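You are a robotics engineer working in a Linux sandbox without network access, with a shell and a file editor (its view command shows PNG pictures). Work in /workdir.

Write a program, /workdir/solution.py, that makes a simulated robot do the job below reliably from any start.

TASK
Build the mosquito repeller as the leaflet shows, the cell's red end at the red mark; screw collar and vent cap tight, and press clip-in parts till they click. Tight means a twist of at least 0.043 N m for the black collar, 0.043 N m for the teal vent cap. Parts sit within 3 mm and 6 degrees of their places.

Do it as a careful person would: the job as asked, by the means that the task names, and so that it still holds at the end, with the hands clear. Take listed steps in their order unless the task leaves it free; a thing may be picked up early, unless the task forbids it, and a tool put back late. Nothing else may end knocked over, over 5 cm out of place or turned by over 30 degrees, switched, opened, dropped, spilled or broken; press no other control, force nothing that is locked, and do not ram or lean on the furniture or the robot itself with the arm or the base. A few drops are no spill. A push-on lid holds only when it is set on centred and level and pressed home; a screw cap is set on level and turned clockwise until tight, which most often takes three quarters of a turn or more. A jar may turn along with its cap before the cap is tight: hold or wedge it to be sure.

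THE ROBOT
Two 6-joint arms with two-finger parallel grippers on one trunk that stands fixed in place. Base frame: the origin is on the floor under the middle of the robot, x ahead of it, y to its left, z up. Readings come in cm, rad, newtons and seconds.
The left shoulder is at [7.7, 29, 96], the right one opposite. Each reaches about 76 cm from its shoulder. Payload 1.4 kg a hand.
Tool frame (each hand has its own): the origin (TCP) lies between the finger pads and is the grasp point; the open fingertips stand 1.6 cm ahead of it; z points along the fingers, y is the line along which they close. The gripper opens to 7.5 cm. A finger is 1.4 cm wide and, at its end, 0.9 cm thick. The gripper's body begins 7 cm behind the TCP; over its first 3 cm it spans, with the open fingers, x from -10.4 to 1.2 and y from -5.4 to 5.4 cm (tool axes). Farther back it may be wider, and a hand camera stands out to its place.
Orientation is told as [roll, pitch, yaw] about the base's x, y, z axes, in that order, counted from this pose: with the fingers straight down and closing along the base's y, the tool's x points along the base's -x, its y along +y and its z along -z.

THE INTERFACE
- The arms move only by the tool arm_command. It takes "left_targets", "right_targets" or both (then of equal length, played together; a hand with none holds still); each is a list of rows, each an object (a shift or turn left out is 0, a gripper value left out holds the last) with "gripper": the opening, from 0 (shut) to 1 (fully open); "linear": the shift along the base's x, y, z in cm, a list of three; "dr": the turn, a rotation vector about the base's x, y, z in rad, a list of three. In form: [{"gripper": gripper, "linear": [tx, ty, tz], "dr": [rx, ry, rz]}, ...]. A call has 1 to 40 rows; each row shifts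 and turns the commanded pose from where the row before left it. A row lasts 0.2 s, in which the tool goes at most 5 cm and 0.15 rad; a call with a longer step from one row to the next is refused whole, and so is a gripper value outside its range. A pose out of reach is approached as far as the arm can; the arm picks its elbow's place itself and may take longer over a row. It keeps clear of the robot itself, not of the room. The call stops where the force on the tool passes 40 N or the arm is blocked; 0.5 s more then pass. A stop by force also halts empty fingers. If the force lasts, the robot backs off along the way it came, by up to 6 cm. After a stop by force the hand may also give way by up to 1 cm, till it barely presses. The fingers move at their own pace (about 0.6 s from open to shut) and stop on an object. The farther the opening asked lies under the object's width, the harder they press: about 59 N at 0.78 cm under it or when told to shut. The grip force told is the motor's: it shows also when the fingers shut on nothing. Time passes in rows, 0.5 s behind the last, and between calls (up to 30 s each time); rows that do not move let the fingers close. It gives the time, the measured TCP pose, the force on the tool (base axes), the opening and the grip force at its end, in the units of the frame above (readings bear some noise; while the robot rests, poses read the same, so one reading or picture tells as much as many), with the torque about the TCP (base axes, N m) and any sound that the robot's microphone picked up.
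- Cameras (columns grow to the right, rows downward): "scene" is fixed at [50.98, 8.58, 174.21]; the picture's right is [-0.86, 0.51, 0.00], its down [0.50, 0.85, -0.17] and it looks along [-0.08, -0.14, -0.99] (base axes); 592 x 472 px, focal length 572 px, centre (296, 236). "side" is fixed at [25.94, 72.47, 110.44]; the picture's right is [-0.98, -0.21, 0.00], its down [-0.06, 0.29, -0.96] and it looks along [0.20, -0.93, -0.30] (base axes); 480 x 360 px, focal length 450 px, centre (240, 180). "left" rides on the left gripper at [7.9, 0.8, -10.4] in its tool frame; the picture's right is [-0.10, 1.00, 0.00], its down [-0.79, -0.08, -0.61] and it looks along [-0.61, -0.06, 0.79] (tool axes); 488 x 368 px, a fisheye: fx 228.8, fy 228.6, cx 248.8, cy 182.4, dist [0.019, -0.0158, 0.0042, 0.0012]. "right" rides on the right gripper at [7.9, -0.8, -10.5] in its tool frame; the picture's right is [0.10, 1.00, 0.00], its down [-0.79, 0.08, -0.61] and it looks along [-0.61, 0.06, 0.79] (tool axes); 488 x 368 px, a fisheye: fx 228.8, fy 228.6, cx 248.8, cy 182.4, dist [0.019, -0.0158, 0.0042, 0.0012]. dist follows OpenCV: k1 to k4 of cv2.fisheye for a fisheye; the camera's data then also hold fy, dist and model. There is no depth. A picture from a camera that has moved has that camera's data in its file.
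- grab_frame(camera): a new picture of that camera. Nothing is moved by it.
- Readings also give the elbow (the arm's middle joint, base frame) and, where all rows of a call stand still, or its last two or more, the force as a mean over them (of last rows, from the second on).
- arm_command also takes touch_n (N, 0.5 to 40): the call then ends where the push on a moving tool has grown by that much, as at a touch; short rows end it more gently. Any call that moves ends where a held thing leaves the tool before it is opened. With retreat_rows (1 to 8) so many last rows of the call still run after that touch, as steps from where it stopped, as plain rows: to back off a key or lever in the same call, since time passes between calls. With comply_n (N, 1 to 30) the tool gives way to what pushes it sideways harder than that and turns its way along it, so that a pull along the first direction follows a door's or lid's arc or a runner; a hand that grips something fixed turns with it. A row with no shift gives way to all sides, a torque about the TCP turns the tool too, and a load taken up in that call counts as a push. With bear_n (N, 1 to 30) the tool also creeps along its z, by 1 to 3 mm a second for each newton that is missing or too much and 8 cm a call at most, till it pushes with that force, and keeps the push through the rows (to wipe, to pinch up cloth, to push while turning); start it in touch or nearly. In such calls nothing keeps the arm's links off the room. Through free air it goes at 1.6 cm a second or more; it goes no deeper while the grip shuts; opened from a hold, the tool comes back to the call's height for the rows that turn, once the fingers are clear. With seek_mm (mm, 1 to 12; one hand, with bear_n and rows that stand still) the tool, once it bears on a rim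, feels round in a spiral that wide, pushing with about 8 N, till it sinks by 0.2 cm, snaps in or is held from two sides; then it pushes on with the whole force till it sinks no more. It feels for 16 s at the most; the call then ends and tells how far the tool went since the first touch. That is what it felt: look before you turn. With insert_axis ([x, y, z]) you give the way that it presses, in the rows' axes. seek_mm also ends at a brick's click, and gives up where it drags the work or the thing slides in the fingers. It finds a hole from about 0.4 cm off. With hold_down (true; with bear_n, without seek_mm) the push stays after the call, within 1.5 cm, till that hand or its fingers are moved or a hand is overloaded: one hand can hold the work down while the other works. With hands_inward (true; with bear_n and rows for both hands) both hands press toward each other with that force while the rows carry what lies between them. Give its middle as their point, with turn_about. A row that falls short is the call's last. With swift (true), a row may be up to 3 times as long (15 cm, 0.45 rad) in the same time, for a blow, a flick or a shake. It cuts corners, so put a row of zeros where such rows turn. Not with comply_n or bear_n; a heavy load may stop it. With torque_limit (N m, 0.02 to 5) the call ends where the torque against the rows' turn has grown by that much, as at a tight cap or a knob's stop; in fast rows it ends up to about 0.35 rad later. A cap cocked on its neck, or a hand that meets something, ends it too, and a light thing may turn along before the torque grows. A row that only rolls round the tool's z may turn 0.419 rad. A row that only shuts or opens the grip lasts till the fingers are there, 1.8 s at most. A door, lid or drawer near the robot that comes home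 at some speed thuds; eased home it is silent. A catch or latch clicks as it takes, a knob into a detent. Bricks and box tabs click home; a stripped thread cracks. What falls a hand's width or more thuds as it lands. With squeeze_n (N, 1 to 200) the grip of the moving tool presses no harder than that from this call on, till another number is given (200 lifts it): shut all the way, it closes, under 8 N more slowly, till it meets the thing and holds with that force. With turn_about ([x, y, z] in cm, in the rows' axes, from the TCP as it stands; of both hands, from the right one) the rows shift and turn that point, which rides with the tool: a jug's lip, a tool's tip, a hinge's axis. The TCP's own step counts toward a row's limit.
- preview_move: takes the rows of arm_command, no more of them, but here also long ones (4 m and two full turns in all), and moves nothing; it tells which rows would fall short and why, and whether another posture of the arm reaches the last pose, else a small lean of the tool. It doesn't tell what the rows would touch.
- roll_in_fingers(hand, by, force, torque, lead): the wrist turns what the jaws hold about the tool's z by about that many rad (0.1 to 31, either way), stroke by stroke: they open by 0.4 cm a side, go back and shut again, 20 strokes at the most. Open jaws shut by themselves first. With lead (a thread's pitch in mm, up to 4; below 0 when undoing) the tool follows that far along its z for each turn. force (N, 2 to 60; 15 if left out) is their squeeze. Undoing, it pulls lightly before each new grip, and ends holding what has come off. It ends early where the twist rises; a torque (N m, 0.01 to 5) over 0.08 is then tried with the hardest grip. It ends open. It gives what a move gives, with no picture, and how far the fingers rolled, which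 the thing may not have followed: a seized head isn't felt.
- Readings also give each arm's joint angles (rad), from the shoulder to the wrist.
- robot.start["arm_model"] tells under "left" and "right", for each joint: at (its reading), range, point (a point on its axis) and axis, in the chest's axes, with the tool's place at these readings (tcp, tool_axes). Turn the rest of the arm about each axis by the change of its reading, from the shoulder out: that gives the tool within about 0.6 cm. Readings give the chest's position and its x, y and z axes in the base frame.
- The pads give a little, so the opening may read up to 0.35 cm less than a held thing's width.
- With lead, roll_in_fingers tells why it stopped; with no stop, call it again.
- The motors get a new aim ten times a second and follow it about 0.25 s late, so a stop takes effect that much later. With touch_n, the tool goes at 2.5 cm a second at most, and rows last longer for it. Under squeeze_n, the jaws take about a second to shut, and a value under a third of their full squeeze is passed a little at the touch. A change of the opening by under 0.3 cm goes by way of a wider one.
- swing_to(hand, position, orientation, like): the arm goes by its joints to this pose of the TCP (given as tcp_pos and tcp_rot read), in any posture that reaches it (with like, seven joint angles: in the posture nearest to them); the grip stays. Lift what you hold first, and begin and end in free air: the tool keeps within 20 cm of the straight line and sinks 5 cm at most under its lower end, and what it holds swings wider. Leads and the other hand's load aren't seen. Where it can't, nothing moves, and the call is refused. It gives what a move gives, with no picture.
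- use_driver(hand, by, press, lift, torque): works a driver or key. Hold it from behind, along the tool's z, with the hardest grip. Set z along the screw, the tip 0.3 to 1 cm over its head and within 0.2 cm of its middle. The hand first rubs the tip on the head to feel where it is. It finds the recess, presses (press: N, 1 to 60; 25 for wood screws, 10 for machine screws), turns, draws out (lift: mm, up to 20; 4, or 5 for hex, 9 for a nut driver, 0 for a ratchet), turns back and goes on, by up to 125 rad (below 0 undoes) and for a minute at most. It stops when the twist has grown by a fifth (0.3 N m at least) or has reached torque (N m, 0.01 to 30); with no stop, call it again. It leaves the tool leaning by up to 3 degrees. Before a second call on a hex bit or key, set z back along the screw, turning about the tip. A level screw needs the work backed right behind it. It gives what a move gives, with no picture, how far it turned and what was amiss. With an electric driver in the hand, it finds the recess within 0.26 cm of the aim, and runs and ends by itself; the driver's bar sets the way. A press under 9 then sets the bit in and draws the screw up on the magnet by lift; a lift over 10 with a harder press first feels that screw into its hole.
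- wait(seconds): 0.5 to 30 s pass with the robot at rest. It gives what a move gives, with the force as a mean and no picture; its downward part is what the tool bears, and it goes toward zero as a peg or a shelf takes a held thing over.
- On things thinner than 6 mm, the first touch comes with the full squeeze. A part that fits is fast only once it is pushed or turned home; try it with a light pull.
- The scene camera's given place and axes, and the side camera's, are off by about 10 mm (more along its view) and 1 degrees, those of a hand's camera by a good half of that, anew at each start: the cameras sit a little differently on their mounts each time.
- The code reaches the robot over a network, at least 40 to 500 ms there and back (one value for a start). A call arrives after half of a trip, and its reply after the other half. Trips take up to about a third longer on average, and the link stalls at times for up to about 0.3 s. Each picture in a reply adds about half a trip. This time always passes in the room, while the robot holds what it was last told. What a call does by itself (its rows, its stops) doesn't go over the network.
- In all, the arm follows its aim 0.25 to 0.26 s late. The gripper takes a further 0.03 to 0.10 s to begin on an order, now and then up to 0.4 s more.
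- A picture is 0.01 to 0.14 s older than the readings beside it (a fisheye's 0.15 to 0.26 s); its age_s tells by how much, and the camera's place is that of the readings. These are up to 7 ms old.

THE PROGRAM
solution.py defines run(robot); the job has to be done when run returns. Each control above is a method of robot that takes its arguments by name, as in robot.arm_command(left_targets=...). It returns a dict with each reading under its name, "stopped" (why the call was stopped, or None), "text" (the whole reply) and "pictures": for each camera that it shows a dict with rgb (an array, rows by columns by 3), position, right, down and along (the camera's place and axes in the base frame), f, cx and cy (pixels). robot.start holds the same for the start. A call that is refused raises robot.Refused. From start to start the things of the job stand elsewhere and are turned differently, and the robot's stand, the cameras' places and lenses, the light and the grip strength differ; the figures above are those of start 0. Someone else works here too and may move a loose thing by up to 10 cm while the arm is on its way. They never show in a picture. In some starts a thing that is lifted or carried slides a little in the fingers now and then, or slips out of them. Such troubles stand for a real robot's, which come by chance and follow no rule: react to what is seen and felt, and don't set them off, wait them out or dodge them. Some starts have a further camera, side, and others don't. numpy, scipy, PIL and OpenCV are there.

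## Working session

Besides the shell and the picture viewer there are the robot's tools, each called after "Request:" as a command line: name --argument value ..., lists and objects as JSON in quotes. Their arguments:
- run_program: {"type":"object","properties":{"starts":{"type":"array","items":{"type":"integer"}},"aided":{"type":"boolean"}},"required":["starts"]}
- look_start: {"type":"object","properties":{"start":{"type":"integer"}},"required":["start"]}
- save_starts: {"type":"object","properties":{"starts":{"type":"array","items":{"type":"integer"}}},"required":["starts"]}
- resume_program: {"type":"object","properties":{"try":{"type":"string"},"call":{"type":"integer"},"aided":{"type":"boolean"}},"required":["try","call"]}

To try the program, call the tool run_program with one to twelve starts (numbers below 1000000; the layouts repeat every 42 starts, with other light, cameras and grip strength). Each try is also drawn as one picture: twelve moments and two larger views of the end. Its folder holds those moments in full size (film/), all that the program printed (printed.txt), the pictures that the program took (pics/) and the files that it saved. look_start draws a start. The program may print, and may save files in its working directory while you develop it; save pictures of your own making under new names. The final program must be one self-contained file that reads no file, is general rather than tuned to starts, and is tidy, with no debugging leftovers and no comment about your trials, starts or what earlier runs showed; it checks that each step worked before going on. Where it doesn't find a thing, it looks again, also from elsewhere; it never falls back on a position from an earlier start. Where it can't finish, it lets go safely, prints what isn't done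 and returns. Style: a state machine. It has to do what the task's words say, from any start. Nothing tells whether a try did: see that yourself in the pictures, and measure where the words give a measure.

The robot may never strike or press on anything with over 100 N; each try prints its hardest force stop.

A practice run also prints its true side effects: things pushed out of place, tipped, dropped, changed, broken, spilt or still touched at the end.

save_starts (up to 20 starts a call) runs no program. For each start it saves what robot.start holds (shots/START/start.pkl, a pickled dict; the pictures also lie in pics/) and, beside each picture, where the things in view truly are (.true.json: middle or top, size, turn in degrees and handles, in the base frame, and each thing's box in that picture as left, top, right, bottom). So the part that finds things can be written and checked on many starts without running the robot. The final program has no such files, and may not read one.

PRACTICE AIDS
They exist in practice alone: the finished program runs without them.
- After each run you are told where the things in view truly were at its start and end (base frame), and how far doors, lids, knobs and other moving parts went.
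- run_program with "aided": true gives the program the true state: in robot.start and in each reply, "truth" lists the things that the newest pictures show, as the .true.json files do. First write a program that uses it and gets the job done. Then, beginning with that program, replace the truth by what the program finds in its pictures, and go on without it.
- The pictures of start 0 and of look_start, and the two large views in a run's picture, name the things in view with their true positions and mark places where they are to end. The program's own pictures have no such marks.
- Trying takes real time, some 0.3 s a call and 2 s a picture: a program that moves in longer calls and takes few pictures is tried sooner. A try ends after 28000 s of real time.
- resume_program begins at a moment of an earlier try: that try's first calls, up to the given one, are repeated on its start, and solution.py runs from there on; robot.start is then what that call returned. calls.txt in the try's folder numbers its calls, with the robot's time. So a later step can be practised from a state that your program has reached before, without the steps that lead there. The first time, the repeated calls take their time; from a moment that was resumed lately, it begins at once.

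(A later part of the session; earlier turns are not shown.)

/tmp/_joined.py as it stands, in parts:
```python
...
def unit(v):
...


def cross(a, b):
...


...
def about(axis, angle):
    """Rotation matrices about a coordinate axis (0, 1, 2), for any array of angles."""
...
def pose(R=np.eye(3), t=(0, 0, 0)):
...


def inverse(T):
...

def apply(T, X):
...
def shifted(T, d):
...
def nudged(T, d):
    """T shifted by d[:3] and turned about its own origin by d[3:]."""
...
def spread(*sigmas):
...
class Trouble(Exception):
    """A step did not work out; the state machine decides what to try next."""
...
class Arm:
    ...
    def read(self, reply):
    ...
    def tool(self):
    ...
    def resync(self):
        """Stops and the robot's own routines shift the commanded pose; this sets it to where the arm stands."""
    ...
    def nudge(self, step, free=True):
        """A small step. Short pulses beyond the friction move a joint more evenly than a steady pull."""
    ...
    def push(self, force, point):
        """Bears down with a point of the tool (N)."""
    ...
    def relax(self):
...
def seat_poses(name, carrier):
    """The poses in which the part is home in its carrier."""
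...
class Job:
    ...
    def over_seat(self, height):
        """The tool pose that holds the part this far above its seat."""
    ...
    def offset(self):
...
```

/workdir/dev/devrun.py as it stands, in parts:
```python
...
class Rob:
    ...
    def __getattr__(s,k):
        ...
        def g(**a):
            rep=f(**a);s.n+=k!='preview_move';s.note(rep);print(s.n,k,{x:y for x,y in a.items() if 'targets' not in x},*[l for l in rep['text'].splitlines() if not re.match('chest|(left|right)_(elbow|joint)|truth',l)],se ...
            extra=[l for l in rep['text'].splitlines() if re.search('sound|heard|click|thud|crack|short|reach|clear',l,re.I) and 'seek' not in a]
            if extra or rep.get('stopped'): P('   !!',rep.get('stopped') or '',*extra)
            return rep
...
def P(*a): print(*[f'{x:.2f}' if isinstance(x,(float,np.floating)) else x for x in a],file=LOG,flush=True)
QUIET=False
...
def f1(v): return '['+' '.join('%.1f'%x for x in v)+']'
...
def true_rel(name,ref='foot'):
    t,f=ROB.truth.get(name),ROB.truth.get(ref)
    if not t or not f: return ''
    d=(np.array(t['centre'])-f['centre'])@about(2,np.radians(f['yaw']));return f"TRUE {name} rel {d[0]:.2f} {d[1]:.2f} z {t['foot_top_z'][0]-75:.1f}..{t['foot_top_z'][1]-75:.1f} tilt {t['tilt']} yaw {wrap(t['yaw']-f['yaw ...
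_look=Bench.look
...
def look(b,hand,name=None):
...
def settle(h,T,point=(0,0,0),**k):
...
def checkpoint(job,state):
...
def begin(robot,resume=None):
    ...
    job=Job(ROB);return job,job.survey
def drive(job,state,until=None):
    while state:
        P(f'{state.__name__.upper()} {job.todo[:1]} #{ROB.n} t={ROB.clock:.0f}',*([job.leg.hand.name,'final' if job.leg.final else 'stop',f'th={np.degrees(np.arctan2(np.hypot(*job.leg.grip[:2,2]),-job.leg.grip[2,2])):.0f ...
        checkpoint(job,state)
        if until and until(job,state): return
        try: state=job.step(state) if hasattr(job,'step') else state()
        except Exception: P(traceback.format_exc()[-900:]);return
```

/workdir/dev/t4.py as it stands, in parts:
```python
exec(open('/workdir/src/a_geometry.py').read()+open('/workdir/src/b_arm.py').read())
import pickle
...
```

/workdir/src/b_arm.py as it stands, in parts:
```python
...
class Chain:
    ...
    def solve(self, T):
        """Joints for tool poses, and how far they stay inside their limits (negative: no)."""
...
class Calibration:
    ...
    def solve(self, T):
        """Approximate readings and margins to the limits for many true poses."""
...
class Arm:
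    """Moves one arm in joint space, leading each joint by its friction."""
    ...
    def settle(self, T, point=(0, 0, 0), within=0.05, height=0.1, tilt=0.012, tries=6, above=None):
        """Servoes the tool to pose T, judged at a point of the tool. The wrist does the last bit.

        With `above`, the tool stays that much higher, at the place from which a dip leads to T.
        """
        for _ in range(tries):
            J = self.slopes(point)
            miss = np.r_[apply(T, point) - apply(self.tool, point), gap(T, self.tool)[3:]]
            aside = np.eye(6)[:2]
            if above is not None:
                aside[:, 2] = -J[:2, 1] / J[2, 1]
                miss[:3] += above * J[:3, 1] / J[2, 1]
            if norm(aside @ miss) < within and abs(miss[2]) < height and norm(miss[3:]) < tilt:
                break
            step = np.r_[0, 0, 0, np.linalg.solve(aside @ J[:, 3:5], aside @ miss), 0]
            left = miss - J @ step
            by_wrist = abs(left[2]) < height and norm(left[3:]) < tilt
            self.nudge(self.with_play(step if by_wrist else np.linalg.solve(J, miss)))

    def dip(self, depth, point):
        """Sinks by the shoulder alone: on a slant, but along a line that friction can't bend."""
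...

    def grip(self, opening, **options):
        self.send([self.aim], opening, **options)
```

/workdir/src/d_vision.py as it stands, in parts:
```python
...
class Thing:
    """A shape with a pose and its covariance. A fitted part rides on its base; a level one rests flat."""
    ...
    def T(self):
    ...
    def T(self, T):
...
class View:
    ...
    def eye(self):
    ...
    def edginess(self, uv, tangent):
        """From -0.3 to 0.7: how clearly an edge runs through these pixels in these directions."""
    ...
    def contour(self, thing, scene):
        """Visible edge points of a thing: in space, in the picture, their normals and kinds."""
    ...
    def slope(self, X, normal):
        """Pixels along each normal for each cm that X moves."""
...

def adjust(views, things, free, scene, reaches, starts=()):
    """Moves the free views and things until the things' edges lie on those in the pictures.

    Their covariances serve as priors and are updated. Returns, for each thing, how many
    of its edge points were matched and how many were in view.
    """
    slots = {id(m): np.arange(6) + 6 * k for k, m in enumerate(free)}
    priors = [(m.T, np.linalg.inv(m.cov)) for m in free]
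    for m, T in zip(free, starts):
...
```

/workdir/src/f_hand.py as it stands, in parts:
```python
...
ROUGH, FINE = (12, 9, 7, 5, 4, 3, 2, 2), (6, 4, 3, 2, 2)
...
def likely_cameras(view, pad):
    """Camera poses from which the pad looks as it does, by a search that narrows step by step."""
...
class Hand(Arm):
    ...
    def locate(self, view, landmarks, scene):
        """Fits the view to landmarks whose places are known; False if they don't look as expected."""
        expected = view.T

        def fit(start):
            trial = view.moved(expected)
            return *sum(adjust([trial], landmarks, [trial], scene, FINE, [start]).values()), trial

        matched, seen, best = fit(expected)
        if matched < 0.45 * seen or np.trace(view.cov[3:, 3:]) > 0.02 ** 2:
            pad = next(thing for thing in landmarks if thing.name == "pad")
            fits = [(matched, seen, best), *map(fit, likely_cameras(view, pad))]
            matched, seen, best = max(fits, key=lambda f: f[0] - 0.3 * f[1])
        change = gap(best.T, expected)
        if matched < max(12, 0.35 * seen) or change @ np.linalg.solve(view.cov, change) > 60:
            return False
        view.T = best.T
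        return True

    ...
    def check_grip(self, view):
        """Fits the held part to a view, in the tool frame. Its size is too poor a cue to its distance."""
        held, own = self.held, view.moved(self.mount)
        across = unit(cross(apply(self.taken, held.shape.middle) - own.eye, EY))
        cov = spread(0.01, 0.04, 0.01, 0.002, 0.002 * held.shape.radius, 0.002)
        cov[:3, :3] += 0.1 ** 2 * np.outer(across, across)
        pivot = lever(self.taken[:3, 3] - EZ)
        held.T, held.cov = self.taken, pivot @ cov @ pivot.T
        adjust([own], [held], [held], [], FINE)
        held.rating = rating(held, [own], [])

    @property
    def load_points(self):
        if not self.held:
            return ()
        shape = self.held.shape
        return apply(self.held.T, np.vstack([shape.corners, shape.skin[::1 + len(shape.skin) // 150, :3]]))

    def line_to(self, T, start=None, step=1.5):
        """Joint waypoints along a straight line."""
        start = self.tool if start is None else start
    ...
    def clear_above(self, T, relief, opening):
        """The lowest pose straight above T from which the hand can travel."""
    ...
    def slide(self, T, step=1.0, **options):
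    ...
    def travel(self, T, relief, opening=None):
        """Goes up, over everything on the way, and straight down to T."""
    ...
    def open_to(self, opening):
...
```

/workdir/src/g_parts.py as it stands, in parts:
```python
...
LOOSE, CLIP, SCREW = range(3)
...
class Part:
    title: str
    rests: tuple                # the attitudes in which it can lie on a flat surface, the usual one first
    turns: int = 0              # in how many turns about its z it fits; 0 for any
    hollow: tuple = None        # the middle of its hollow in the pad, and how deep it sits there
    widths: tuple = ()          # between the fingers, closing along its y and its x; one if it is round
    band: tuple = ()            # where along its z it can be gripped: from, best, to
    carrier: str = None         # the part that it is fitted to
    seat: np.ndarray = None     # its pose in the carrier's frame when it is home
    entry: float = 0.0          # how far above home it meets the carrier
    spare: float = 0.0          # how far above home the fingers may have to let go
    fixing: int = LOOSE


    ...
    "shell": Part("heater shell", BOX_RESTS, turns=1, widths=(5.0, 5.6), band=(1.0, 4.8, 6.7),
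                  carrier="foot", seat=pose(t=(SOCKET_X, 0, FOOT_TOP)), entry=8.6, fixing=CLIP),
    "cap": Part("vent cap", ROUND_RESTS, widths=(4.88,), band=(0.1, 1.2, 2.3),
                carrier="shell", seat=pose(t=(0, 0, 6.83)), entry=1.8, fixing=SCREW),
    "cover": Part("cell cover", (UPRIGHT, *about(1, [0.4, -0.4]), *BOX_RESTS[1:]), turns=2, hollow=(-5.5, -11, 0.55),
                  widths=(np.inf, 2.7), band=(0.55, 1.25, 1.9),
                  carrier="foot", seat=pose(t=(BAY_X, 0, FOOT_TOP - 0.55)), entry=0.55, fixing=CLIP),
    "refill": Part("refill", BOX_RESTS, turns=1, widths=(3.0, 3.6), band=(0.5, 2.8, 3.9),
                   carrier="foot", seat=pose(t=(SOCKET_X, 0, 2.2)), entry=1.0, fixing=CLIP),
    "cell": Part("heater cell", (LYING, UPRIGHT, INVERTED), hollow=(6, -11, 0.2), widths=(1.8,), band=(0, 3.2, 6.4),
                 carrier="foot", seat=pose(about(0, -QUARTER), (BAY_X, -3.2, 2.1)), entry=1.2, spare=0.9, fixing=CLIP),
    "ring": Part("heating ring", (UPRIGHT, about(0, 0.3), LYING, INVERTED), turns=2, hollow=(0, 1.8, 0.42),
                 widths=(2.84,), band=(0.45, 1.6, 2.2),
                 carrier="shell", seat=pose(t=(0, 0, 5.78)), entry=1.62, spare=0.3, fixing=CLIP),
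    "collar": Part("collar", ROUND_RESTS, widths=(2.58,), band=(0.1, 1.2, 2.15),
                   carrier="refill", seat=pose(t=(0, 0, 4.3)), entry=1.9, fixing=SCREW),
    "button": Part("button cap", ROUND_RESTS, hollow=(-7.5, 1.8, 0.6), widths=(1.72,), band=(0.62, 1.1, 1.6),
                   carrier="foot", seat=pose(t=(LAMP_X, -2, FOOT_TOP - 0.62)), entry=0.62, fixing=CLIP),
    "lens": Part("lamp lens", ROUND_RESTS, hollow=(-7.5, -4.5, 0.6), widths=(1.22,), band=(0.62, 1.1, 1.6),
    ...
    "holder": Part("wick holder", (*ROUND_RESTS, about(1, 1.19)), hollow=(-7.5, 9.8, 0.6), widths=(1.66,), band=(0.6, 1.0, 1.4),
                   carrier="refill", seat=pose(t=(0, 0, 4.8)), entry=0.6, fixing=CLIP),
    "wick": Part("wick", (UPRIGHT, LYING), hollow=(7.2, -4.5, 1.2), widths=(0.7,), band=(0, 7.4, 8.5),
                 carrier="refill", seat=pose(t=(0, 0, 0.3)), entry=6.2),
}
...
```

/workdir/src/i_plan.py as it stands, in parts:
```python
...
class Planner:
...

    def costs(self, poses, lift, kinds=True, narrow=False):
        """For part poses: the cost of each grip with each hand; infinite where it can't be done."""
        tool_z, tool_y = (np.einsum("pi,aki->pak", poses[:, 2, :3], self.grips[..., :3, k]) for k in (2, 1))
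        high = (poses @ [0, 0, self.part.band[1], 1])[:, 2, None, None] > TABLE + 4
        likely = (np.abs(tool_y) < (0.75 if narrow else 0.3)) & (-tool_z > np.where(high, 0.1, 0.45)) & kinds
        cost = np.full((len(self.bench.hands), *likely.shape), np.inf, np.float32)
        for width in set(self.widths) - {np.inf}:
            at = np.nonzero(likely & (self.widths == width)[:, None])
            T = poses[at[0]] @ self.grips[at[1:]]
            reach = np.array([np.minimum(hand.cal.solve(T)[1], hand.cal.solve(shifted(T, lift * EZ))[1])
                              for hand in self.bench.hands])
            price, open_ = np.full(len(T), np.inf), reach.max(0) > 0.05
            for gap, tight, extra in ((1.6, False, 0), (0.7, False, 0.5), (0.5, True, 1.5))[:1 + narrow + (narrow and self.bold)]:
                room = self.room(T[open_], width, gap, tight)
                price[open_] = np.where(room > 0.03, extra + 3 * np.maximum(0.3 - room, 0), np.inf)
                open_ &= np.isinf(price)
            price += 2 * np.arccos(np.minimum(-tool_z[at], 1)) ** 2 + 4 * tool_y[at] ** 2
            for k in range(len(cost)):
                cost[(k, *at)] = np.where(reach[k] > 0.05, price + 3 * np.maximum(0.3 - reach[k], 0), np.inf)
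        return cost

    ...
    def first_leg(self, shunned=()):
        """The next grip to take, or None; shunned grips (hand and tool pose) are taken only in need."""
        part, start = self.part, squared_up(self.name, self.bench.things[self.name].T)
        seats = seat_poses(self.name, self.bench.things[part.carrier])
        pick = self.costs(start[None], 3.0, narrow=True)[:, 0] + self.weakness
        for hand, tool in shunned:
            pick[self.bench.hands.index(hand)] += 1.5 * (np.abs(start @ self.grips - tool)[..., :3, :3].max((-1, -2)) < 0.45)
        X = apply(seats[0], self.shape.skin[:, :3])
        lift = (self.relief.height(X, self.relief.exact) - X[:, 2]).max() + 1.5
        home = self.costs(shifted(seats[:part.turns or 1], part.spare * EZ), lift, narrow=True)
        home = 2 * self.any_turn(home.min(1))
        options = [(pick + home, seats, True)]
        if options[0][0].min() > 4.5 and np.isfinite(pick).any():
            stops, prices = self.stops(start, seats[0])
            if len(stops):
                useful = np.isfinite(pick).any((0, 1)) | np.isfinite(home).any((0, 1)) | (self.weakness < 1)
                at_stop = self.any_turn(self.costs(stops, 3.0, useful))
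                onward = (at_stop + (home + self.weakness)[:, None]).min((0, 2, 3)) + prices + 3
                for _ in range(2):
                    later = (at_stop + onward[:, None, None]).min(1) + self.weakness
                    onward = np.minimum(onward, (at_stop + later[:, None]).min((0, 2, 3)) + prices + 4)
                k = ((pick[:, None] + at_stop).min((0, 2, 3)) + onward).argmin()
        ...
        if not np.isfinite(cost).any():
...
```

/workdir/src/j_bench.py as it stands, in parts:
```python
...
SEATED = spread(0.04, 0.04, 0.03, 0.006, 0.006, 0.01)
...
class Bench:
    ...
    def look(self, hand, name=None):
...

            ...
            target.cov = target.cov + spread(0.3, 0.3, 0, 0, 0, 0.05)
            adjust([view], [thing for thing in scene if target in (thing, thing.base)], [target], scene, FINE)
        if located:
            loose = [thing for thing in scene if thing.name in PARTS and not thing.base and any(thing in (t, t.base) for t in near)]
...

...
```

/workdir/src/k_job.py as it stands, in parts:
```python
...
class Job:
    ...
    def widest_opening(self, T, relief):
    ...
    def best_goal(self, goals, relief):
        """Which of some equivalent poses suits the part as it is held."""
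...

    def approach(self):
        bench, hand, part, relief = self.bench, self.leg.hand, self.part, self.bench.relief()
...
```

View /workdir/v/a.png

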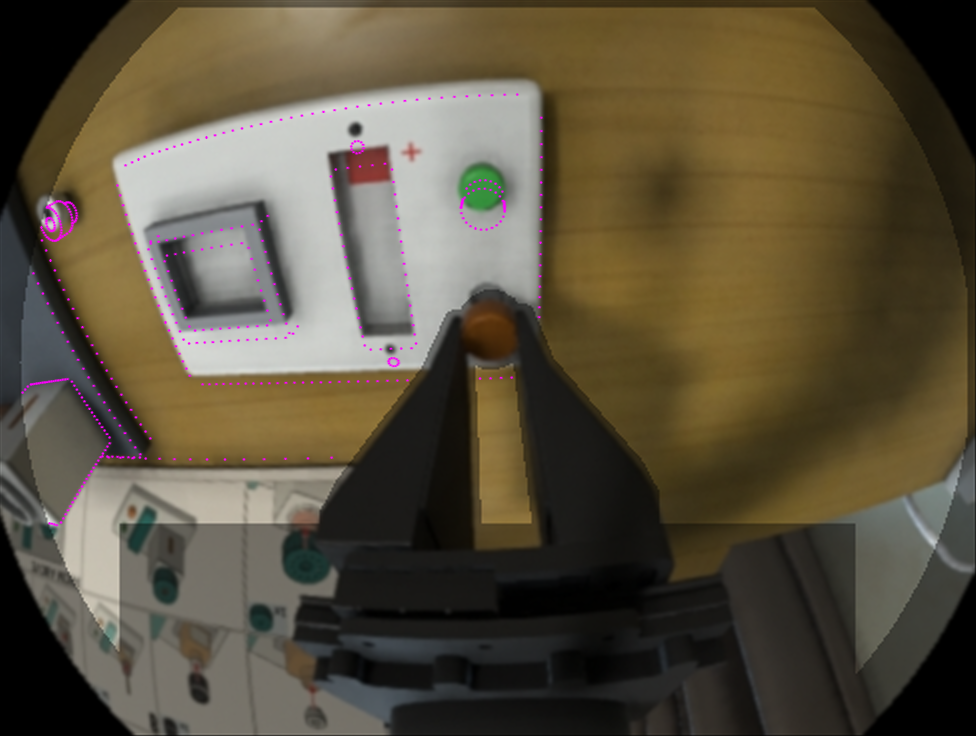

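```bash
cd /workdir; python3 - <<'E'
p='src/d_vision.py';s=open(p).read()
s=s.replace('''def adjust(views''','''def best_nudge(view, things, scene, centre, cov):
    """The motion of some things about a centre, as likely as cov tells, that best lays their edges on the picture's."""
    X, uv, normal, _ = (np.concatenate(column) for column in zip(*(view.contour(thing, scene) for thing in things)))
    X, uv, normal = (column[::1 + len(X) // 250] for column in (X, uv, normal))
    slopes, root = np.stack([view.slope(X, axis) for axis in np.eye(2)], 1), np.linalg.cholesky(cov)
    J = np.concatenate([slopes, cross((X - centre)[:, None], slopes)], 2) @ root
    rng, best = np.random.default_rng(0), np.zeros((1, 6))
    for scale in (1.4, 0.6, 0.25):
        tries = np.vstack([best, best[rng.integers(len(best), size=700)] + scale * rng.normal(size=(700, 6))])
        score = view.edginess(uv + np.moveaxis(J @ tries.T, 2, 0), normal[:, ::-1] * [1, -1]).sum(1)
        best = tries[np.argsort(0.1 * (tries ** 2).sum(1) - score)[:20]]
    return root @ best[0]


def adjust(views''')
open(p,'w').write(s)
p='src/f_hand.py';s=open(p).read()
s=s.replace('''        matched, seen, best = fit(expected)
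        if matched < 0.45 * seen or np.trace(view.cov[3:, 3:]) > 0.02 ** 2:
            pad = next(thing for thing in landmarks if thing.name == "pad")
            fits = [(matched, seen, best), *map(fit, likely_cameras(view, pad))]
            matched, seen, best = max(fits, key=lambda f: f[0] - 0.3 * f[1])
''','''        searched = nudged(expected, -best_nudge(view, landmarks, scene, view.eye, view.cov + spread(*[0.15] * 3, 0, 0, 0)))
        fits = [fit(expected), fit(searched)]
        if all(matched < 0.45 * seen for matched, seen, _ in fits) or np.trace(view.cov[3:, 3:]) > 0.02 ** 2:
            fits += map(fit, likely_cameras(view, landmarks[0]))
        matched, seen, best = max(fits, key=lambda f: f[0] - 0.3 * f[1])
''').replace('"""Fits the view to landmarks whose places are known; False','"""Fits the view to the pad and other landmarks; False')
s=s.replace('''    @property
    def load_points''','''    def correct_depth(self, rise):
        """Moves the held part along the camera's line of sight, so that it stands this much higher."""
        ray = self.held.middle - self.mount[:3, 3]
        self.taken = self.held.T = pose(self.taken[:3, :3], self.held.T[:3, 3] + ray * rise / (self.tool[2, :3] @ ray))

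    @property
    def load_points''')
open(p,'w').write(s)
p='src/j_bench.py';s=open(p).read()
s=s.replace('''            adjust([view], [thing for thing in scene if target in (thing, thing.base)], [target], scene, FINE)
''','''            group = [thing for thing in scene if target in (thing, thing.base)]
            start = nudged(target.T, best_nudge(view, group, scene, target.T[:3, 3], target.cov))
            adjust([view], group, [target], scene, FINE[1:], [start])
''')
open(p,'w').write(s)
p='src/i_plan.py';s=open(p).read()
s=s.replace("def costs(self, poses, lift, kinds=True, narrow=False):","def costs(self, poses, lift, kinds=True, narrow=False, upright=2):")
s=s.replace("price += 2 * np.arccos","price += upright * np.arccos")
s=s.replace("part.spare * EZ), lift, narrow=True)","part.spare * EZ), lift, narrow=True, upright=12)")
open(p,'w').write(s)
E
cd dev; export OMP_NUM_THREADS=1; time python3 t17.py; cd ..
cat > solution.py <<'E'
import sys
sys.path.insert(0,'/workdir/dev')
import devrun as D
from devrun import *
D.QUIET=True
def notes(r): return [l for l in r['text'].splitlines() if not re.match('clock|chest|left|right|truth',l)]
def insert(self):
    hand,part,bench,name=self.leg.hand,self.part,self.bench,self.name
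    def rel(): return f1(self.offset()*10)
    hand.heard=''
    for k in range(6):
        o=.03*np.sqrt(max(k-1,0))*about(2,2.4*k)[:,0]
        for _ in range(1+(k==0)):
            bench.look(hand,part.carrier);hand.settle(shifted(self.over_seat(part.entry),o),self.tip,within=.03,height=.06,above=.15)
        a=rel();hand.dip(.6,self.tip)
        if 'snap' not in hand.heard: hand.push(4,self.tip)
        b=rel();tr=true_rel(name)[5+len(name):];hand.relax();bench.look(hand,part.carrier);h=self.offset()[2];c=rel()
        if 'snap' not in hand.heard and h>part.entry-.35: hand.correct_depth(part.entry-.03-h)
        P('PECK',f1(o[:2]*10),a,b,c,rel(),bench.things[part.carrier].rating,hand.held.rating,tr)
        if 'snap' not in hand.heard and h>part.entry-.35 and k>=(0 if name=='button' else 2):
            t=D.ROB.clock;r=D.ROB.arm_command(**{hand.name+'_targets':[{}]*2},bear_n=8,seek_mm=6,insert_axis=[0,0,-1]);hand.read(r);t=D.ROB.clock-t;tr=true_rel(name);hand.resync()
            P(' SEEK',rel(),'%.0f s'%t,*notes(r),tr)
        if 'snap' not in hand.heard and self.offset()[2]<part.entry-.35:
            for F in(8,12,18):
                hand.push(F,self.tip)
                if 'snap' in hand.heard: break
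            P(' PUSH',F,rel(),true_rel(name)[5+len(name):]);hand.relax()
        if 'snap' in hand.heard: break
        hand.nudge(np.eye(6)[1]*(part.entry+.2-self.offset()[2])/hand.slopes(self.tip)[2,1],False)
    hand.relax();hand.open_to(hand.width+1.2)
    carrier=bench.things[part.carrier];bench.things[name]=Thing(name,part.seat,SEATED,base=carrier.base or carrier)
    hand.slide(shifted(hand.tool,3*EZ));self.todo.pop(0)
    return self.locate if self.todo else None
Job.insert=insert
def run(robot):
    job,state=begin(robot)
    job.todo=['lens','button']
    drive(job,state)
E
```

```text
[ 0.55 31.34  0.06] 85.85614803110656 [ 0. -0.] [ 0.6 31.2  0.9] 1.2543271737457595 [28.68 25.97 90.93] [  7.74   0.93 -10.36] [ 0.02  0.   -0.02  0.03 -0.01  0.03] [ 0.01  0.    0.   -1.21  0.66  0.15]
real	0m2.099s
user	0m1.670s
sys	0m0.214s
```

Request:
run_program --starts '[1,36,41,20]' --aided true

```text
start 1: the program ran to its end; ended at 262 s after 124 calls; force stops 0; side effects: none; picture: runs/019_start1/film.png
truly, at the start (base frame, cm): weighted heater foot middle [34.1, 18.2, 76.6], turned 111.0 degrees; green heater cell middle [44.8, -23.5, 77.1], turned -90.0 degrees; amber refill middle [27.5, 4.6, 77.7], turned -18.0 degrees; beige wick middle [46.0, -17.0, 79.4], turned -90.0 degrees; teal cell cover middle [37.3, -33.5, 75.9], turned 108.0 degrees; white wick holder middle [48.9, 10.0, 75.7], turned -8.0 degrees; black collar middle [30.5, -13.5, 77.5], turned 90.0 degrees; white heater shell middle [46.8, -9.7, 80.1], turned -165.0 degrees; brown heating ring middle [38.8, -10.7, 77.1], turned -90.0 degrees; teal vent cap middle [37.2, -0.6, 77.6], turned -147.0 degrees; orange button cap middle [43.1, 5.8, 75.8], turned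 127.0 degrees; green lamp lens middle [46.5, -30.8, 75.8], turned 176.0 degrees; grey parts pad middle [38.8, -12.5, 75.7], turned -90.0 degrees; mosquito repeller leaflet middle [61.5, -3.0, 88.3], turned -90.0 degrees
truly, at the end (base frame, cm): weighted heater foot middle [34.1, 18.2, 76.6], turned 111.0 degrees; green heater cell middle [44.8, -23.5, 77.1], turned -90.0 degrees; amber refill middle [27.5, 4.6, 77.7], turned -18.0 degrees; beige wick middle [46.0, -17.0, 79.4], turned -90.0 degrees; teal cell cover middle [37.3, -33.5, 75.9], turned 108.0 degrees; white wick holder middle [48.9, 10.0, 75.7], turned -8.0 degrees; black collar middle [30.5, -13.5, 77.5], turned 90.0 degrees; white heater shell middle [46.8, -9.7, 80.1], turned -165.0 degrees; brown heating ring middle [38.8, -10.7, 77.1], turned -90.0 degrees; teal vent cap middle [37.2, -0.6, 77.6], turned -147.0 degrees; orange button cap middle [33.9, 24.3, 77.6], turned 135.0 degrees; green lamp lens middle [30.1, 22.9, 77.6], turned -63.0 degrees; grey parts pad middle [38.8, -12.5, 75.7], turned -90.0 degrees; mosquito repeller leaflet middle [61.5, -3.0, 88.3], turned -90.0 degrees

start 36: the program ran to its end; ended at 222 s after 113 calls; force stops 0; side effects: none; picture: runs/019_start36/film.png
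truly, at the start (base frame, cm): weighted heater foot middle [34.4, 18.7, 76.6], turned 85.0 degrees; green heater cell middle [39.8, -23.5, 77.1], turned -90.0 degrees; amber refill middle [41.0, -10.7, 79.1], turned -90.0 degrees; beige wick middle [41.0, -17.0, 79.4], turned -90.0 degrees; teal cell cover middle [28.3, -23.5, 76.8], turned -90.0 degrees; white wick holder middle [29.7, 5.3, 75.7], turned -21.0 degrees; black collar middle [28.7, -18.1, 77.5], turned 62.0 degrees; white heater shell middle [41.0, -2.7, 80.1], turned -90.0 degrees; brown heating ring middle [33.8, -10.7, 77.1], turned -90.0 degrees; teal vent cap middle [26.6, -8.3, 77.6], turned -64.0 degrees; orange button cap middle [34.1, 7.3, 75.8], turned -165.0 degrees; green lamp lens middle [34.3, -30.2, 75.8], turned -73.0 degrees; grey parts pad middle [33.8, -12.5, 75.7], turned -90.0 degrees; mosquito repeller leaflet middle [56.5, -3.0, 88.3], turned -90.0 degrees
truly, at the end (base frame, cm): weighted heater foot middle [34.5, 18.7, 76.6], turned 85.0 degrees; green heater cell middle [39.8, -23.5, 77.1], turned -90.0 degrees; amber refill middle [41.0, -10.7, 79.1], turned -90.0 degrees; beige wick middle [41.0, -17.0, 79.4], turned -90.0 degrees; teal cell cover middle [28.3, -23.5, 76.8], turned -90.0 degrees; white wick holder middle [29.7, 5.3, 75.7], turned -21.0 degrees; black collar middle [28.7, -18.1, 77.5], turned 62.0 degrees; white heater shell middle [41.0, -2.7, 80.1], turned -90.0 degrees; brown heating ring middle [33.8, -10.7, 77.1], turned -90.0 degrees; teal vent cap middle [26.6, -8.3, 77.6], turned -64.0 degrees; orange button cap middle [36.9, 24.3, 77.6], turned -163.0 degrees; green lamp lens middle [32.9, 24.6, 77.6], turned 151.0 degrees; mosquito repeller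 leaflet middle [56.5, -3.0, 88.3], turned -90.0 degrees; grey parts pad middle [33.8, -12.5, 75.7], turned -90.0 degrees

start 41: the program ran to its end; ended at 293 s after 136 calls; force stops 0; side effects: none; picture: runs/019_start41/film.png
truly, at the start (base frame, cm): weighted heater foot middle [32.9, 20.3, 76.6], turned 91.0 degrees; green heater cell middle [44.8, -18.5, 77.1], turned -90.0 degrees; amber refill middle [37.7, 3.8, 79.1], turned -67.0 degrees; beige wick middle [46.0, -12.0, 79.4], turned -90.0 degrees; teal cell cover middle [33.3, -18.5, 76.8], turned -90.0 degrees; white wick holder middle [33.4, 9.4, 75.7], turned -75.0 degrees; black collar middle [43.4, -27.3, 76.1], turned 93.0 degrees; white heater shell middle [44.7, 3.5, 80.1], turned -179.0 degrees; brown heating ring middle [44.7, 17.2, 76.1], turned -135.0 degrees; teal vent cap middle [45.6, 10.8, 76.2], turned -90.0 degrees; orange button cap middle [31.3, -5.7, 76.6], turned -90.0 degrees; green lamp lens middle [39.0, -30.3, 75.8], turned -2.0 degrees; grey parts pad middle [38.8, -7.5, 75.7], turned -90.0 degrees; mosquito repeller leaflet middle [61.5, 2.0, 88.3], turned -90.0 degrees
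truly, at the end (base frame, cm): weighted heater foot middle [32.9, 20.3, 76.6], turned 91.0 degrees; green heater cell middle [44.8, -18.5, 77.1], turned -90.0 degrees; amber refill middle [37.7, 3.8, 79.1], turned -67.0 degrees; beige wick middle [46.0, -12.0, 79.4], turned -90.0 degrees; teal cell cover middle [33.3, -18.5, 76.8], turned -90.0 degrees; white wick holder middle [33.4, 9.4, 75.7], turned -75.0 degrees; black collar middle [43.4, -27.3, 76.1], turned 93.0 degrees; white heater shell middle [44.7, 3.5, 80.1], turned -179.0 degrees; brown heating ring middle [44.7, 17.2, 76.1], turned -135.0 degrees; teal vent cap middle [45.6, 10.8, 76.2], turned -90.0 degrees; orange button cap middle [34.8, 26.1, 77.6], turned -52.0 degrees; green lamp lens middle [30.8, 26.0, 77.6], turned 155.0 degrees; grey parts pad middle [38.8, -7.5, 75.7], turned -90.0 degrees; mosquito repeller leaflet middle [61.5, 2.0, 88.3], turned -90.0 degrees

start 20: the program ran to its end; ended at 276 s after 122 calls; force stops 0; side effects: none; picture: runs/019_start20/film.png
truly, at the start (base frame, cm): weighted heater foot middle [34.3, 14.5, 76.6], turned 23.0 degrees; green heater cell middle [44.8, -23.5, 77.1], turned -90.0 degrees; amber refill middle [46.0, -10.7, 79.1], turned -90.0 degrees; beige wick middle [46.0, -17.0, 79.4], turned -90.0 degrees; teal cell cover middle [38.5, -32.7, 75.9], turned 165.0 degrees; white wick holder middle [47.8, 5.1, 75.7], turned 43.0 degrees; black collar middle [28.3, -21.4, 77.5], turned -146.0 degrees; white heater shell middle [46.0, -2.7, 80.1], turned -90.0 degrees; brown heating ring middle [38.8, -10.7, 77.1], turned -90.0 degrees; teal vent cap middle [38.3, -2.7, 77.6], turned -90.0 degrees; orange button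 cap middle [31.3, -10.7, 76.6], turned -90.0 degrees; green lamp lens middle [47.2, -33.2, 75.8], turned -80.0 degrees; grey parts pad middle [38.8, -12.5, 75.7], turned -90.0 degrees; mosquito repeller leaflet middle [61.5, -3.0, 88.3], turned -90.0 degrees
truly, at the end (base frame, cm): weighted heater foot middle [34.3, 14.5, 76.6], turned 23.0 degrees; green heater cell middle [44.8, -23.5, 77.1], turned -90.0 degrees; amber refill middle [46.0, -10.7, 79.1], turned -90.0 degrees; beige wick middle [46.0, -17.0, 79.4], turned -90.0 degrees; teal cell cover middle [38.5, -32.7, 75.9], turned 165.0 degrees; white wick holder middle [47.8, 5.1, 75.7], turned 43.0 degrees; black collar middle [28.3, -21.4, 77.5], turned -146.0 degrees; white heater shell middle [46.0, -2.7, 80.1], turned -90.0 degrees; brown heating ring middle [38.8, -10.7, 77.1], turned -90.0 degrees; teal vent cap middle [38.3, -2.7, 77.6], turned -90.0 degrees; orange button cap middle [40.4, 14.9, 77.6], turned -134.0 degrees; green lamp lens middle [38.9, 18.6, 77.6], turned 60.0 degrees; mosquito repeller leaflet middle [61.5, -3.0, 88.3], turned -90.0 degrees; grey parts pad middle [38.8, -12.5, 75.7], turned -90.0 degrees; white carton of cotton pads middle [76.8, 17.2, 76.2], turned -91.0 degrees; cap of the body lotion tube middle [73.7, -4.5, 76.7], turned -91.0 degrees
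```

```bash
cd /workdir; for d in runs/019*; do echo $d; grep -v '^\(LOCATE\|PLAN\|SURVEY\|APPROACH\|INSERT\|SET_D\)' $d/log.txt | cut -c1-200; done
```

```text
runs/019_start1
PICK ['lens'] #26 t=55 right stop th=0 4.75
PICK ['lens'] #48 t=116 left final th=0 1.13
   !!  heard: snap
PECK [0.0 0.0] [1.1 -0.1 7.5] [-2.6 0.8 -0.6] [-1.0 -0.0 0.6] [-1.0 -0.0 0.6] 1.10 0.17  rel 5.82 2.05 z 1.8..3.4 tilt 1 yaw -174
PICK ['button'] #87 t=195 left final th=0 1.13
PECK [0.0 0.0] [1.0 -0.0 7.6] [-1.2 0.3 3.9] [-1.5 -0.3 4.9] [-2.1 -0.1 5.9] 1.20 0.65  rel 5.84 -1.81 z 2.3..4.0 tilt 1 yaw 24
   !! stopped in row 2 (left hand): it sank and bears again, or is held from two sides; the commanded pose is now the measured one heard: snap
 SEEK [-0.6 0.2 0.5] 4 s the left tool went since the first touch: [-0.01, 0.02, -0.07] heard: snap stopped in row 2 (left hand): it sank and bears again, or is held from two sides; the commanded pose
runs/019_start20
PICK ['lens'] #26 t=57 right stop th=0 4.74
PICK ['lens'] #51 t=135 left final th=0 1.13
   !!  heard: snap
PECK [0.0 0.0] [0.5 -0.5 7.3] [-1.3 -0.2 -1.1] [0.4 -0.1 0.1] [0.4 -0.1 0.1] 1.25 0.55  rel 5.84 1.98 z 1.8..3.4 tilt 0 yaw 37
PICK ['button'] #85 t=207 left final th=0 1.13
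PECK [0.0 0.0] [0.8 -0.3 7.3] [-1.3 0.5 -0.7] [-0.5 0.2 -0.1] [-0.5 0.2 -0.1] 1.30 0.69  rel 5.81 -1.92 z 1.9..3.5 tilt 1 yaw -157
   !!  heard: snap
 PUSH 12 [-1.2 0.3 -2.6]  rel 5.77 -2.02 z 1.8..3.4 tilt 0 yaw -157
runs/019_start36
PICK ['lens'] #26 t=54 right stop th=0 4.65
PICK ['lens'] #47 t=105 left final th=0 1.13
   !!  heard: snap
PECK [0.0 0.0] [1.4 -0.1 8.0] [-1.4 0.5 -0.6] [-0.6 0.2 -0.4] [-0.6 0.2 -0.4] 1.13 0.47  rel 5.75 2.01 z 1.9..3.5 tilt 0 yaw 66
PICK ['button'] #79 t=167 left final th=0 1.13
PECK [0.0 0.0] [0.8 -0.0 7.3] [-1.3 0.5 3.5] [-1.0 -0.2 4.6] [-1.8 -0.0 5.9] 1.19 0.84  rel 5.79 -1.90 z 2.3..4.0 tilt 1 yaw 112
   !! stopped in row 2 (left hand): it sank and bears again, or is held from two sides; the commanded pose is now the measured one heard: snap
 SEEK [-0.4 -0.3 0.7] 4 s the left tool went since the first touch: [-0.02, 0.03, -0.1] heard: snap stopped in row 2 (left hand): it sank and bears again, or is held from two sides; the commanded pose
runs/019_start41
PICK ['lens'] #26 t=58 right stop th=0 4.65
PICK ['lens'] #48 t=114 left final th=0 1.13
PECK [0.0 0.0] [1.5 0.1 7.9] [-1.4 0.6 3.8] [-2.7 -0.5 4.1] [-3.8 -0.3 5.9] 1.16 0.70  rel 5.74 2.20 z 2.3..4.0 tilt 1 yaw 64
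   !!  heard: snap
PECK [-0.0 0.0] [1.2 -0.2 7.5] [-2.5 0.5 0.1] [-1.0 -0.1 0.4] [-1.0 -0.1 0.4] 1.16 0.46  rel 5.74 2.00 z 1.8..3.4 tilt 0 yaw 64
PICK ['button'] #101 t=227 left final th=0 1.13
PECK [0.0 0.0] [0.6 -0.3 7.3] [-1.1 -0.0 -0.8] [-0.3 -0.2 -0.0] [-0.3 -0.2 -0.0] 1.13 0.76  rel 5.77 -2.00 z 1.9..3.5 tilt 1 yaw -140
   !!  heard: snap
 PUSH 8 [0.1 -0.1 -1.7]  rel 5.77 -2.00 z 1.8..3.4 tilt 1 yaw -140
```

```bash
cd /workdir
python3 - <<'E'
import re
p='src/g_parts.py';s=open(p).read()
s=s.replace('''    entry: float = 0.0          # how far above home it meets the carrier
''','''    ledges: tuple = ()          # the heights above home at which it can catch on a rim, the highest first
''')
s=s.replace('entry=8.6,','ledges=(2.6, 0.78),').replace('entry=1.8, fixing=SCREW','ledges=(1.15, 0.57), fixing=SCREW').replace('entry=0.55,','ledges=(0.55,),').replace('entry=1.0,','ledges=(1.0,),')
s=s.replace('(BAY_X, -3.2, 2.1)), entry=1.2, spare=0.9, fixing=CLIP','(BAY_X, -3.2, 2.4)), ledges=(0.9,), spare=0.4')
s=s.replace('entry=1.62, spare=0.3','ledges=(2.4, 1.2), spare=0.3').replace('entry=1.9,','ledges=(1.9, 1.1),').replace('entry=0.62,','ledges=(0.62,),').replace('entry=0.6,','ledges=(0.6,),').replace('entry=6.2','ledges=(6.2,)')
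open(p,'w').write(s)
p='src/f_hand.py';s=open(p).read()
s=s.replace('''        across = unit(cross(apply(self.taken, held.shape.middle) - own.eye, EY))
''','''        ray = unit(apply(self.taken, held.shape.middle) - own.eye)
''').replace('''        cov[:3, :3] += 0.1 ** 2 * np.outer(across, across)
''','''        for direction, sigma in ((cross(ray, EY), 0.1), (ray, min(0.12, 0.01 * held.shape.radius ** 2))):
            cov[:3, :3] += sigma ** 2 * np.outer(direction, direction)
''').replace("Its size is too poor a cue to its distance.","A small part's size is a poor cue to its distance.")
open(p,'w').write(s)
p='src/b_arm.py';s=open(p).read()
s=s.replace('''    def grip(self''','''    def routine(self, control, **arguments):
        """Runs one of the robot's own routines and takes the arm back afterwards."""
        reply = control(**arguments)
        self.read(reply)
        self.resync()
        return reply

    def seek(self, force):
        self.routine(self.robot.arm_command, **{self.name + "_targets": [{}, {}]},
                     bear_n=force, seek_mm=6, insert_axis=[0, 0, -1])

    def grip(self''')
open(p,'w').write(s)
p='src/k_job.py';s=open(p).read()
a=s.index('    def approach(self)')
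s=s[:a]+'''    @property
    def clicked(self):
        return "snap" in self.leg.hand.heard or "click" in self.leg.hand.heard

    def approach(self):
        bench, hand, part, relief = self.bench, self.leg.hand, self.part, self.bench.relief()
        self.turn = self.best_goal(shifted(seat_poses(self.name, bench.things[part.carrier]), part.spare * EZ), relief)
        hand.travel(hand.clear_above(self.over_seat(0), relief, hand.width), relief)
        bench.look(hand, part.carrier)
        self.ledges, self.pecks, hand.heard = list(part.ledges), 0, ""
        return self.align

    def align(self):
        bench, hand, ledge = self.bench, self.leg.hand, self.ledges[0]
        if self.offset()[2] > ledge + 0.8:
            hand.slide(self.over_seat(ledge + 0.4), 0.6)
        aside = 0.03 * np.sqrt(max(self.pecks - 1, 0)) * about(2, 2.4 * self.pecks)[:, 0]
        for _ in range(3):
            bench.look(hand, self.part.carrier)
            if hand.settle(shifted(self.over_seat(ledge), aside), self.tip, within=0.035, height=0.07, above=0.15) < 0.12:
                break
        return self.insert

    def insert(self):
        bench, hand, ledge = self.bench, self.leg.hand, self.ledges[0]
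        hand.dip(0.6, self.tip)
        if not self.clicked:
            hand.push(4, self.tip)
        hand.relax()
        if not self.clicked:
            bench.look(hand, self.part.carrier)
        height = self.offset()[2]
        if not self.clicked and height > ledge - 0.3:
            hand.correct_depth(ledge - 0.03 - height)
            self.pecks += 1
            if self.pecks % 2 == 0:
                hand.seek(8)
        if self.clicked:
            return self.release
        if self.offset()[2] < ledge - 0.3:
            self.ledges = [lower for lower in self.ledges[1:] if lower < self.offset()[2] + 0.1]
            return self.align if self.ledges else self.sink
        if self.pecks > 5:
            raise Trouble(f"the {self.part.title} does not find its way in")
        hand.nudge(np.eye(6)[1] * (ledge + 0.2 - self.offset()[2]) / hand.slopes(self.tip)[2, 1], free=False)
        return self.align

    def sink(self):
        hand = self.leg.hand
        if self.offset()[2] > self.part.spare + 0.4:
            hand.slide(self.over_seat(self.part.spare + 0.2), 0.4, free=False)
        hand.push(3, self.tip)
        return {LOOSE: self.release, CLIP: self.press, SCREW: self.screw}[self.part.fixing]

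    def press(self):
        for force in (8, 14, 20):
            if not self.clicked:
                self.leg.hand.push(force, self.tip)
        return self.release

    def screw(self):
        hand = self.leg.hand
        hand.relax()
        hand.routine(hand.robot.roll_in_fingers, hand=hand.name, by=12, force=6, lead=3)
        return self.release

    def release(self):
        bench, hand, part = self.bench, self.leg.hand, self.part
        hand.relax()
        hand.open_to(self.widest_opening(hand.tool, bench.relief()))
        carrier = bench.things[part.carrier]
        base = carrier.base or carrier
        bench.things[self.name] = Thing(self.name, inverse(base.T) @ seat_poses(self.name, carrier)[self.turn], base=base)
        hand.slide(hand.clear_above(hand.tool, bench.relief(), hand.width))
        return self.check

    def check(self):
        self.bench.look(self.leg.hand, self.name)
        self.todo.pop(0)
        return self.locate if self.todo else None
'''
open(p,'w').write(s)
p='src/b_arm.py';s=open(p).read()
s=s.replace('''at the place from which a dip leads to T.
        """
        for _ in range(tries):''','''at the place from which a dip leads to T.
        Returns how far the point had to go.
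        """
        start = apply(self.tool, point)
        for _ in range(tries):''').replace('''np.linalg.solve(J, miss)))
''','''np.linalg.solve(J, miss)))
        return norm(apply(self.tool, point) - start)
''')
open(p,'w').write(s)
p='dev/devrun.py';s=open(p).read()
a=s.index('def drive(')
s=s[:a]+'''def status(job):
    h=job.leg.hand;o=[]
    if h.held and job.leg.final and hasattr(job,'turn'):
        try: o+=[f1(job.offset()*10),'r%.1f/%.1f'%(job.bench.things[job.part.carrier].rating,h.held.rating)]
        except Exception: pass
    return o+[true_rel(job.name)[10+len(job.name):]]
def drive(job,state,until=None):
    while state:
        n=state.__name__;o=[]
        if n=='pick': o=[job.name,job.leg.hand.name,'final' if job.leg.final else 'stop',f'th={np.degrees(np.arctan2(np.hypot(*job.leg.grip[:2,2]),-job.leg.grip[2,2])):.0f}',job.leg.cost,f't={ROB.clock:.0f}']
        elif n in VERBOSE: o=status(job)
        if n not in('locate','plan','approach','set_down') or not QUIET: P(f'{n.upper()} #{ROB.n}',*o)
        checkpoint(job,state)
        if until and until(job,state): return
        try: state=job.step(state) if hasattr(job,'step') else state()
        except Exception: P(traceback.format_exc()[-700:]);return
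VERBOSE=('align','insert','sink','press','screw','release','check')
_routine=Arm.routine
def routine(h,c,**a):
    t=ROB.clock;r=_routine(h,c,**a);P('  routine %.0fs'%(ROB.clock-t),*[l[:150] for l in r['text'].splitlines() if not re.match('clock|chest|left|right|truth|stopped|heard',l)]);return r
Arm.routine=routine
'''
s=s.replace("if extra or rep.get('stopped'): P('   !!',rep.get('stopped') or '',*extra)","if extra or rep.get('stopped'): P('   !!',(rep.get('stopped') or '').split('; the comm')[0],*extra)")
s=s.replace("rel {d[0]:.2f} {d[1]:.2f} z {t['foot_top_z'][0]-75:.1f}..{t['foot_top_z'][1]-75:.1f} tilt {t['tilt']} yaw {","rel {d[0]:.2f} {d[1]:.2f} z{t['foot_top_z'][0]-75:.1f}-{t['foot_top_z'][1]-75:.1f} t{t['tilt']} y{")
open(p,'w').write(s)
E
cat > solution.py <<'E'
import sys
sys.path.insert(0,'/workdir/dev')
import devrun as D
from devrun import *
D.QUIET=True
def run(robot):
    job,state=begin(robot)
    drive(job,state)
E
cat > dev/lg.sh <<'E'
for d in /workdir/runs/$1*; do echo "== ${d##*/}"; cut -c1-${2:-200} $d/log.txt; done
E
```

```text
(no output)
```

Request:
run_program --starts '[36,20]' --aided true

```text
start 36: the program ran to its end; ended at 440 s after 227 calls; force stops 0; side effects: mh shell is still touched; picture: runs/020_start36/film.png
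truly, at the start (base frame, cm): weighted heater foot middle [34.4, 18.7, 76.6], turned 85.0 degrees; green heater cell middle [39.8, -23.5, 77.1], turned -90.0 degrees; amber refill middle [41.0, -10.7, 79.1], turned -90.0 degrees; beige wick middle [41.0, -17.0, 79.4], turned -90.0 degrees; teal cell cover middle [28.3, -23.5, 76.8], turned -90.0 degrees; white wick holder middle [29.7, 5.3, 75.7], turned -21.0 degrees; black collar middle [28.7, -18.1, 77.5], turned 62.0 degrees; white heater shell middle [41.0, -2.7, 80.1], turned -90.0 degrees; brown heating ring middle [33.8, -10.7, 77.1], turned -90.0 degrees; teal vent cap middle [26.6, -8.3, 77.6], turned -64.0 degrees; orange button cap middle [34.1, 7.3, 75.8], turned -165.0 degrees; green lamp lens middle [34.3, -30.2, 75.8], turned -73.0 degrees; grey parts pad middle [33.8, -12.5, 75.7], turned -90.0 degrees; mosquito repeller leaflet middle [56.5, -3.0, 88.3], turned -90.0 degrees
truly, at the end (base frame, cm): weighted heater foot middle [34.4, 18.7, 76.6], turned 85.0 degrees; green heater cell middle [34.6, 20.9, 77.4], turned 85.0 degrees; amber refill middle [41.0, -10.7, 79.1], turned -90.0 degrees; beige wick middle [41.0, -17.0, 79.4], turned -90.0 degrees; teal cell cover middle [34.6, 20.9, 77.9], turned -95.0 degrees; white wick holder middle [24.3, 5.5, 75.7], turned -21.0 degrees; black collar middle [28.7, -18.1, 77.5], turned 62.0 degrees; white heater shell middle [42.0, -3.4, 80.1], turned -99.0 degrees; brown heating ring middle [33.8, -10.7, 77.1], turned -90.0 degrees; teal vent cap middle [26.6, -8.3, 77.6], turned -64.0 degrees; orange button cap middle [34.8, 7.1, 75.8], turned -162.0 degrees; green lamp lens middle [32.9, 24.6, 77.6], turned 174.0 degrees; grey parts pad middle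 [33.8, -12.5, 75.7], turned -90.0 degrees; mosquito repeller leaflet middle [56.5, -3.0, 88.3], turned -90.0 degrees; big white box middle [78.6, 3.7, 81.2], turned -91.0 degrees

start 20: the program ran to its end; ended at 325 s after 141 calls; force stops 0; side effects: mh cover is still touched; picture: runs/020_start20/film.png
truly, at the start (base frame, cm): weighted heater foot middle [34.3, 14.5, 76.6], turned 23.0 degrees; green heater cell middle [44.8, -23.5, 77.1], turned -90.0 degrees; amber refill middle [46.0, -10.7, 79.1], turned -90.0 degrees; beige wick middle [46.0, -17.0, 79.4], turned -90.0 degrees; teal cell cover middle [38.5, -32.7, 75.9], turned 165.0 degrees; white wick holder middle [47.8, 5.1, 75.7], turned 43.0 degrees; black collar middle [28.3, -21.4, 77.5], turned -146.0 degrees; white heater shell middle [46.0, -2.7, 80.1], turned -90.0 degrees; brown heating ring middle [38.8, -10.7, 77.1], turned -90.0 degrees; teal vent cap middle [38.3, -2.7, 77.6], turned -90.0 degrees; orange button cap middle [31.3, -10.7, 76.6], turned -90.0 degrees; green lamp lens middle [47.2, -33.2, 75.8], turned -80.0 degrees; grey parts pad middle [38.8, -12.5, 75.7], turned -90.0 degrees; mosquito repeller leaflet middle [61.5, -3.0, 88.3], turned -90.0 degrees
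truly, at the end (base frame, cm): weighted heater foot middle [34.3, 14.5, 76.6], turned 23.0 degrees; green heater cell middle [36.4, 15.3, 77.4], turned 23.0 degrees; amber refill middle [46.0, -10.7, 79.1], turned -90.0 degrees; beige wick middle [46.0, -17.0, 79.4], turned -90.0 degrees; teal cell cover middle [28.5, -3.3, 77.0], turned 153.0 degrees; white wick holder middle [47.8, 5.1, 75.7], turned 43.0 degrees; black collar middle [28.3, -21.4, 77.5], turned -146.0 degrees; white heater shell middle [46.0, -2.7, 80.1], turned -90.0 degrees; brown heating ring middle [38.8, -10.7, 77.1], turned -90.0 degrees; teal vent cap middle [36.1, -4.8, 77.6], turned -94.0 degrees; orange button cap middle [31.3, -10.7, 76.6], turned -90.0 degrees; green lamp lens middle [47.2, -33.2, 75.8], turned -80.0 degrees; grey parts pad middle [38.8, -12.5, 75.7], turned -90.0 degrees; mosquito repeller leaflet middle [61.5, -3.0, 88.3], turned -90.0 degrees; cap of the body lotion tube middle [73.7, -4.5, 76.7], turned -91.0 degrees
```

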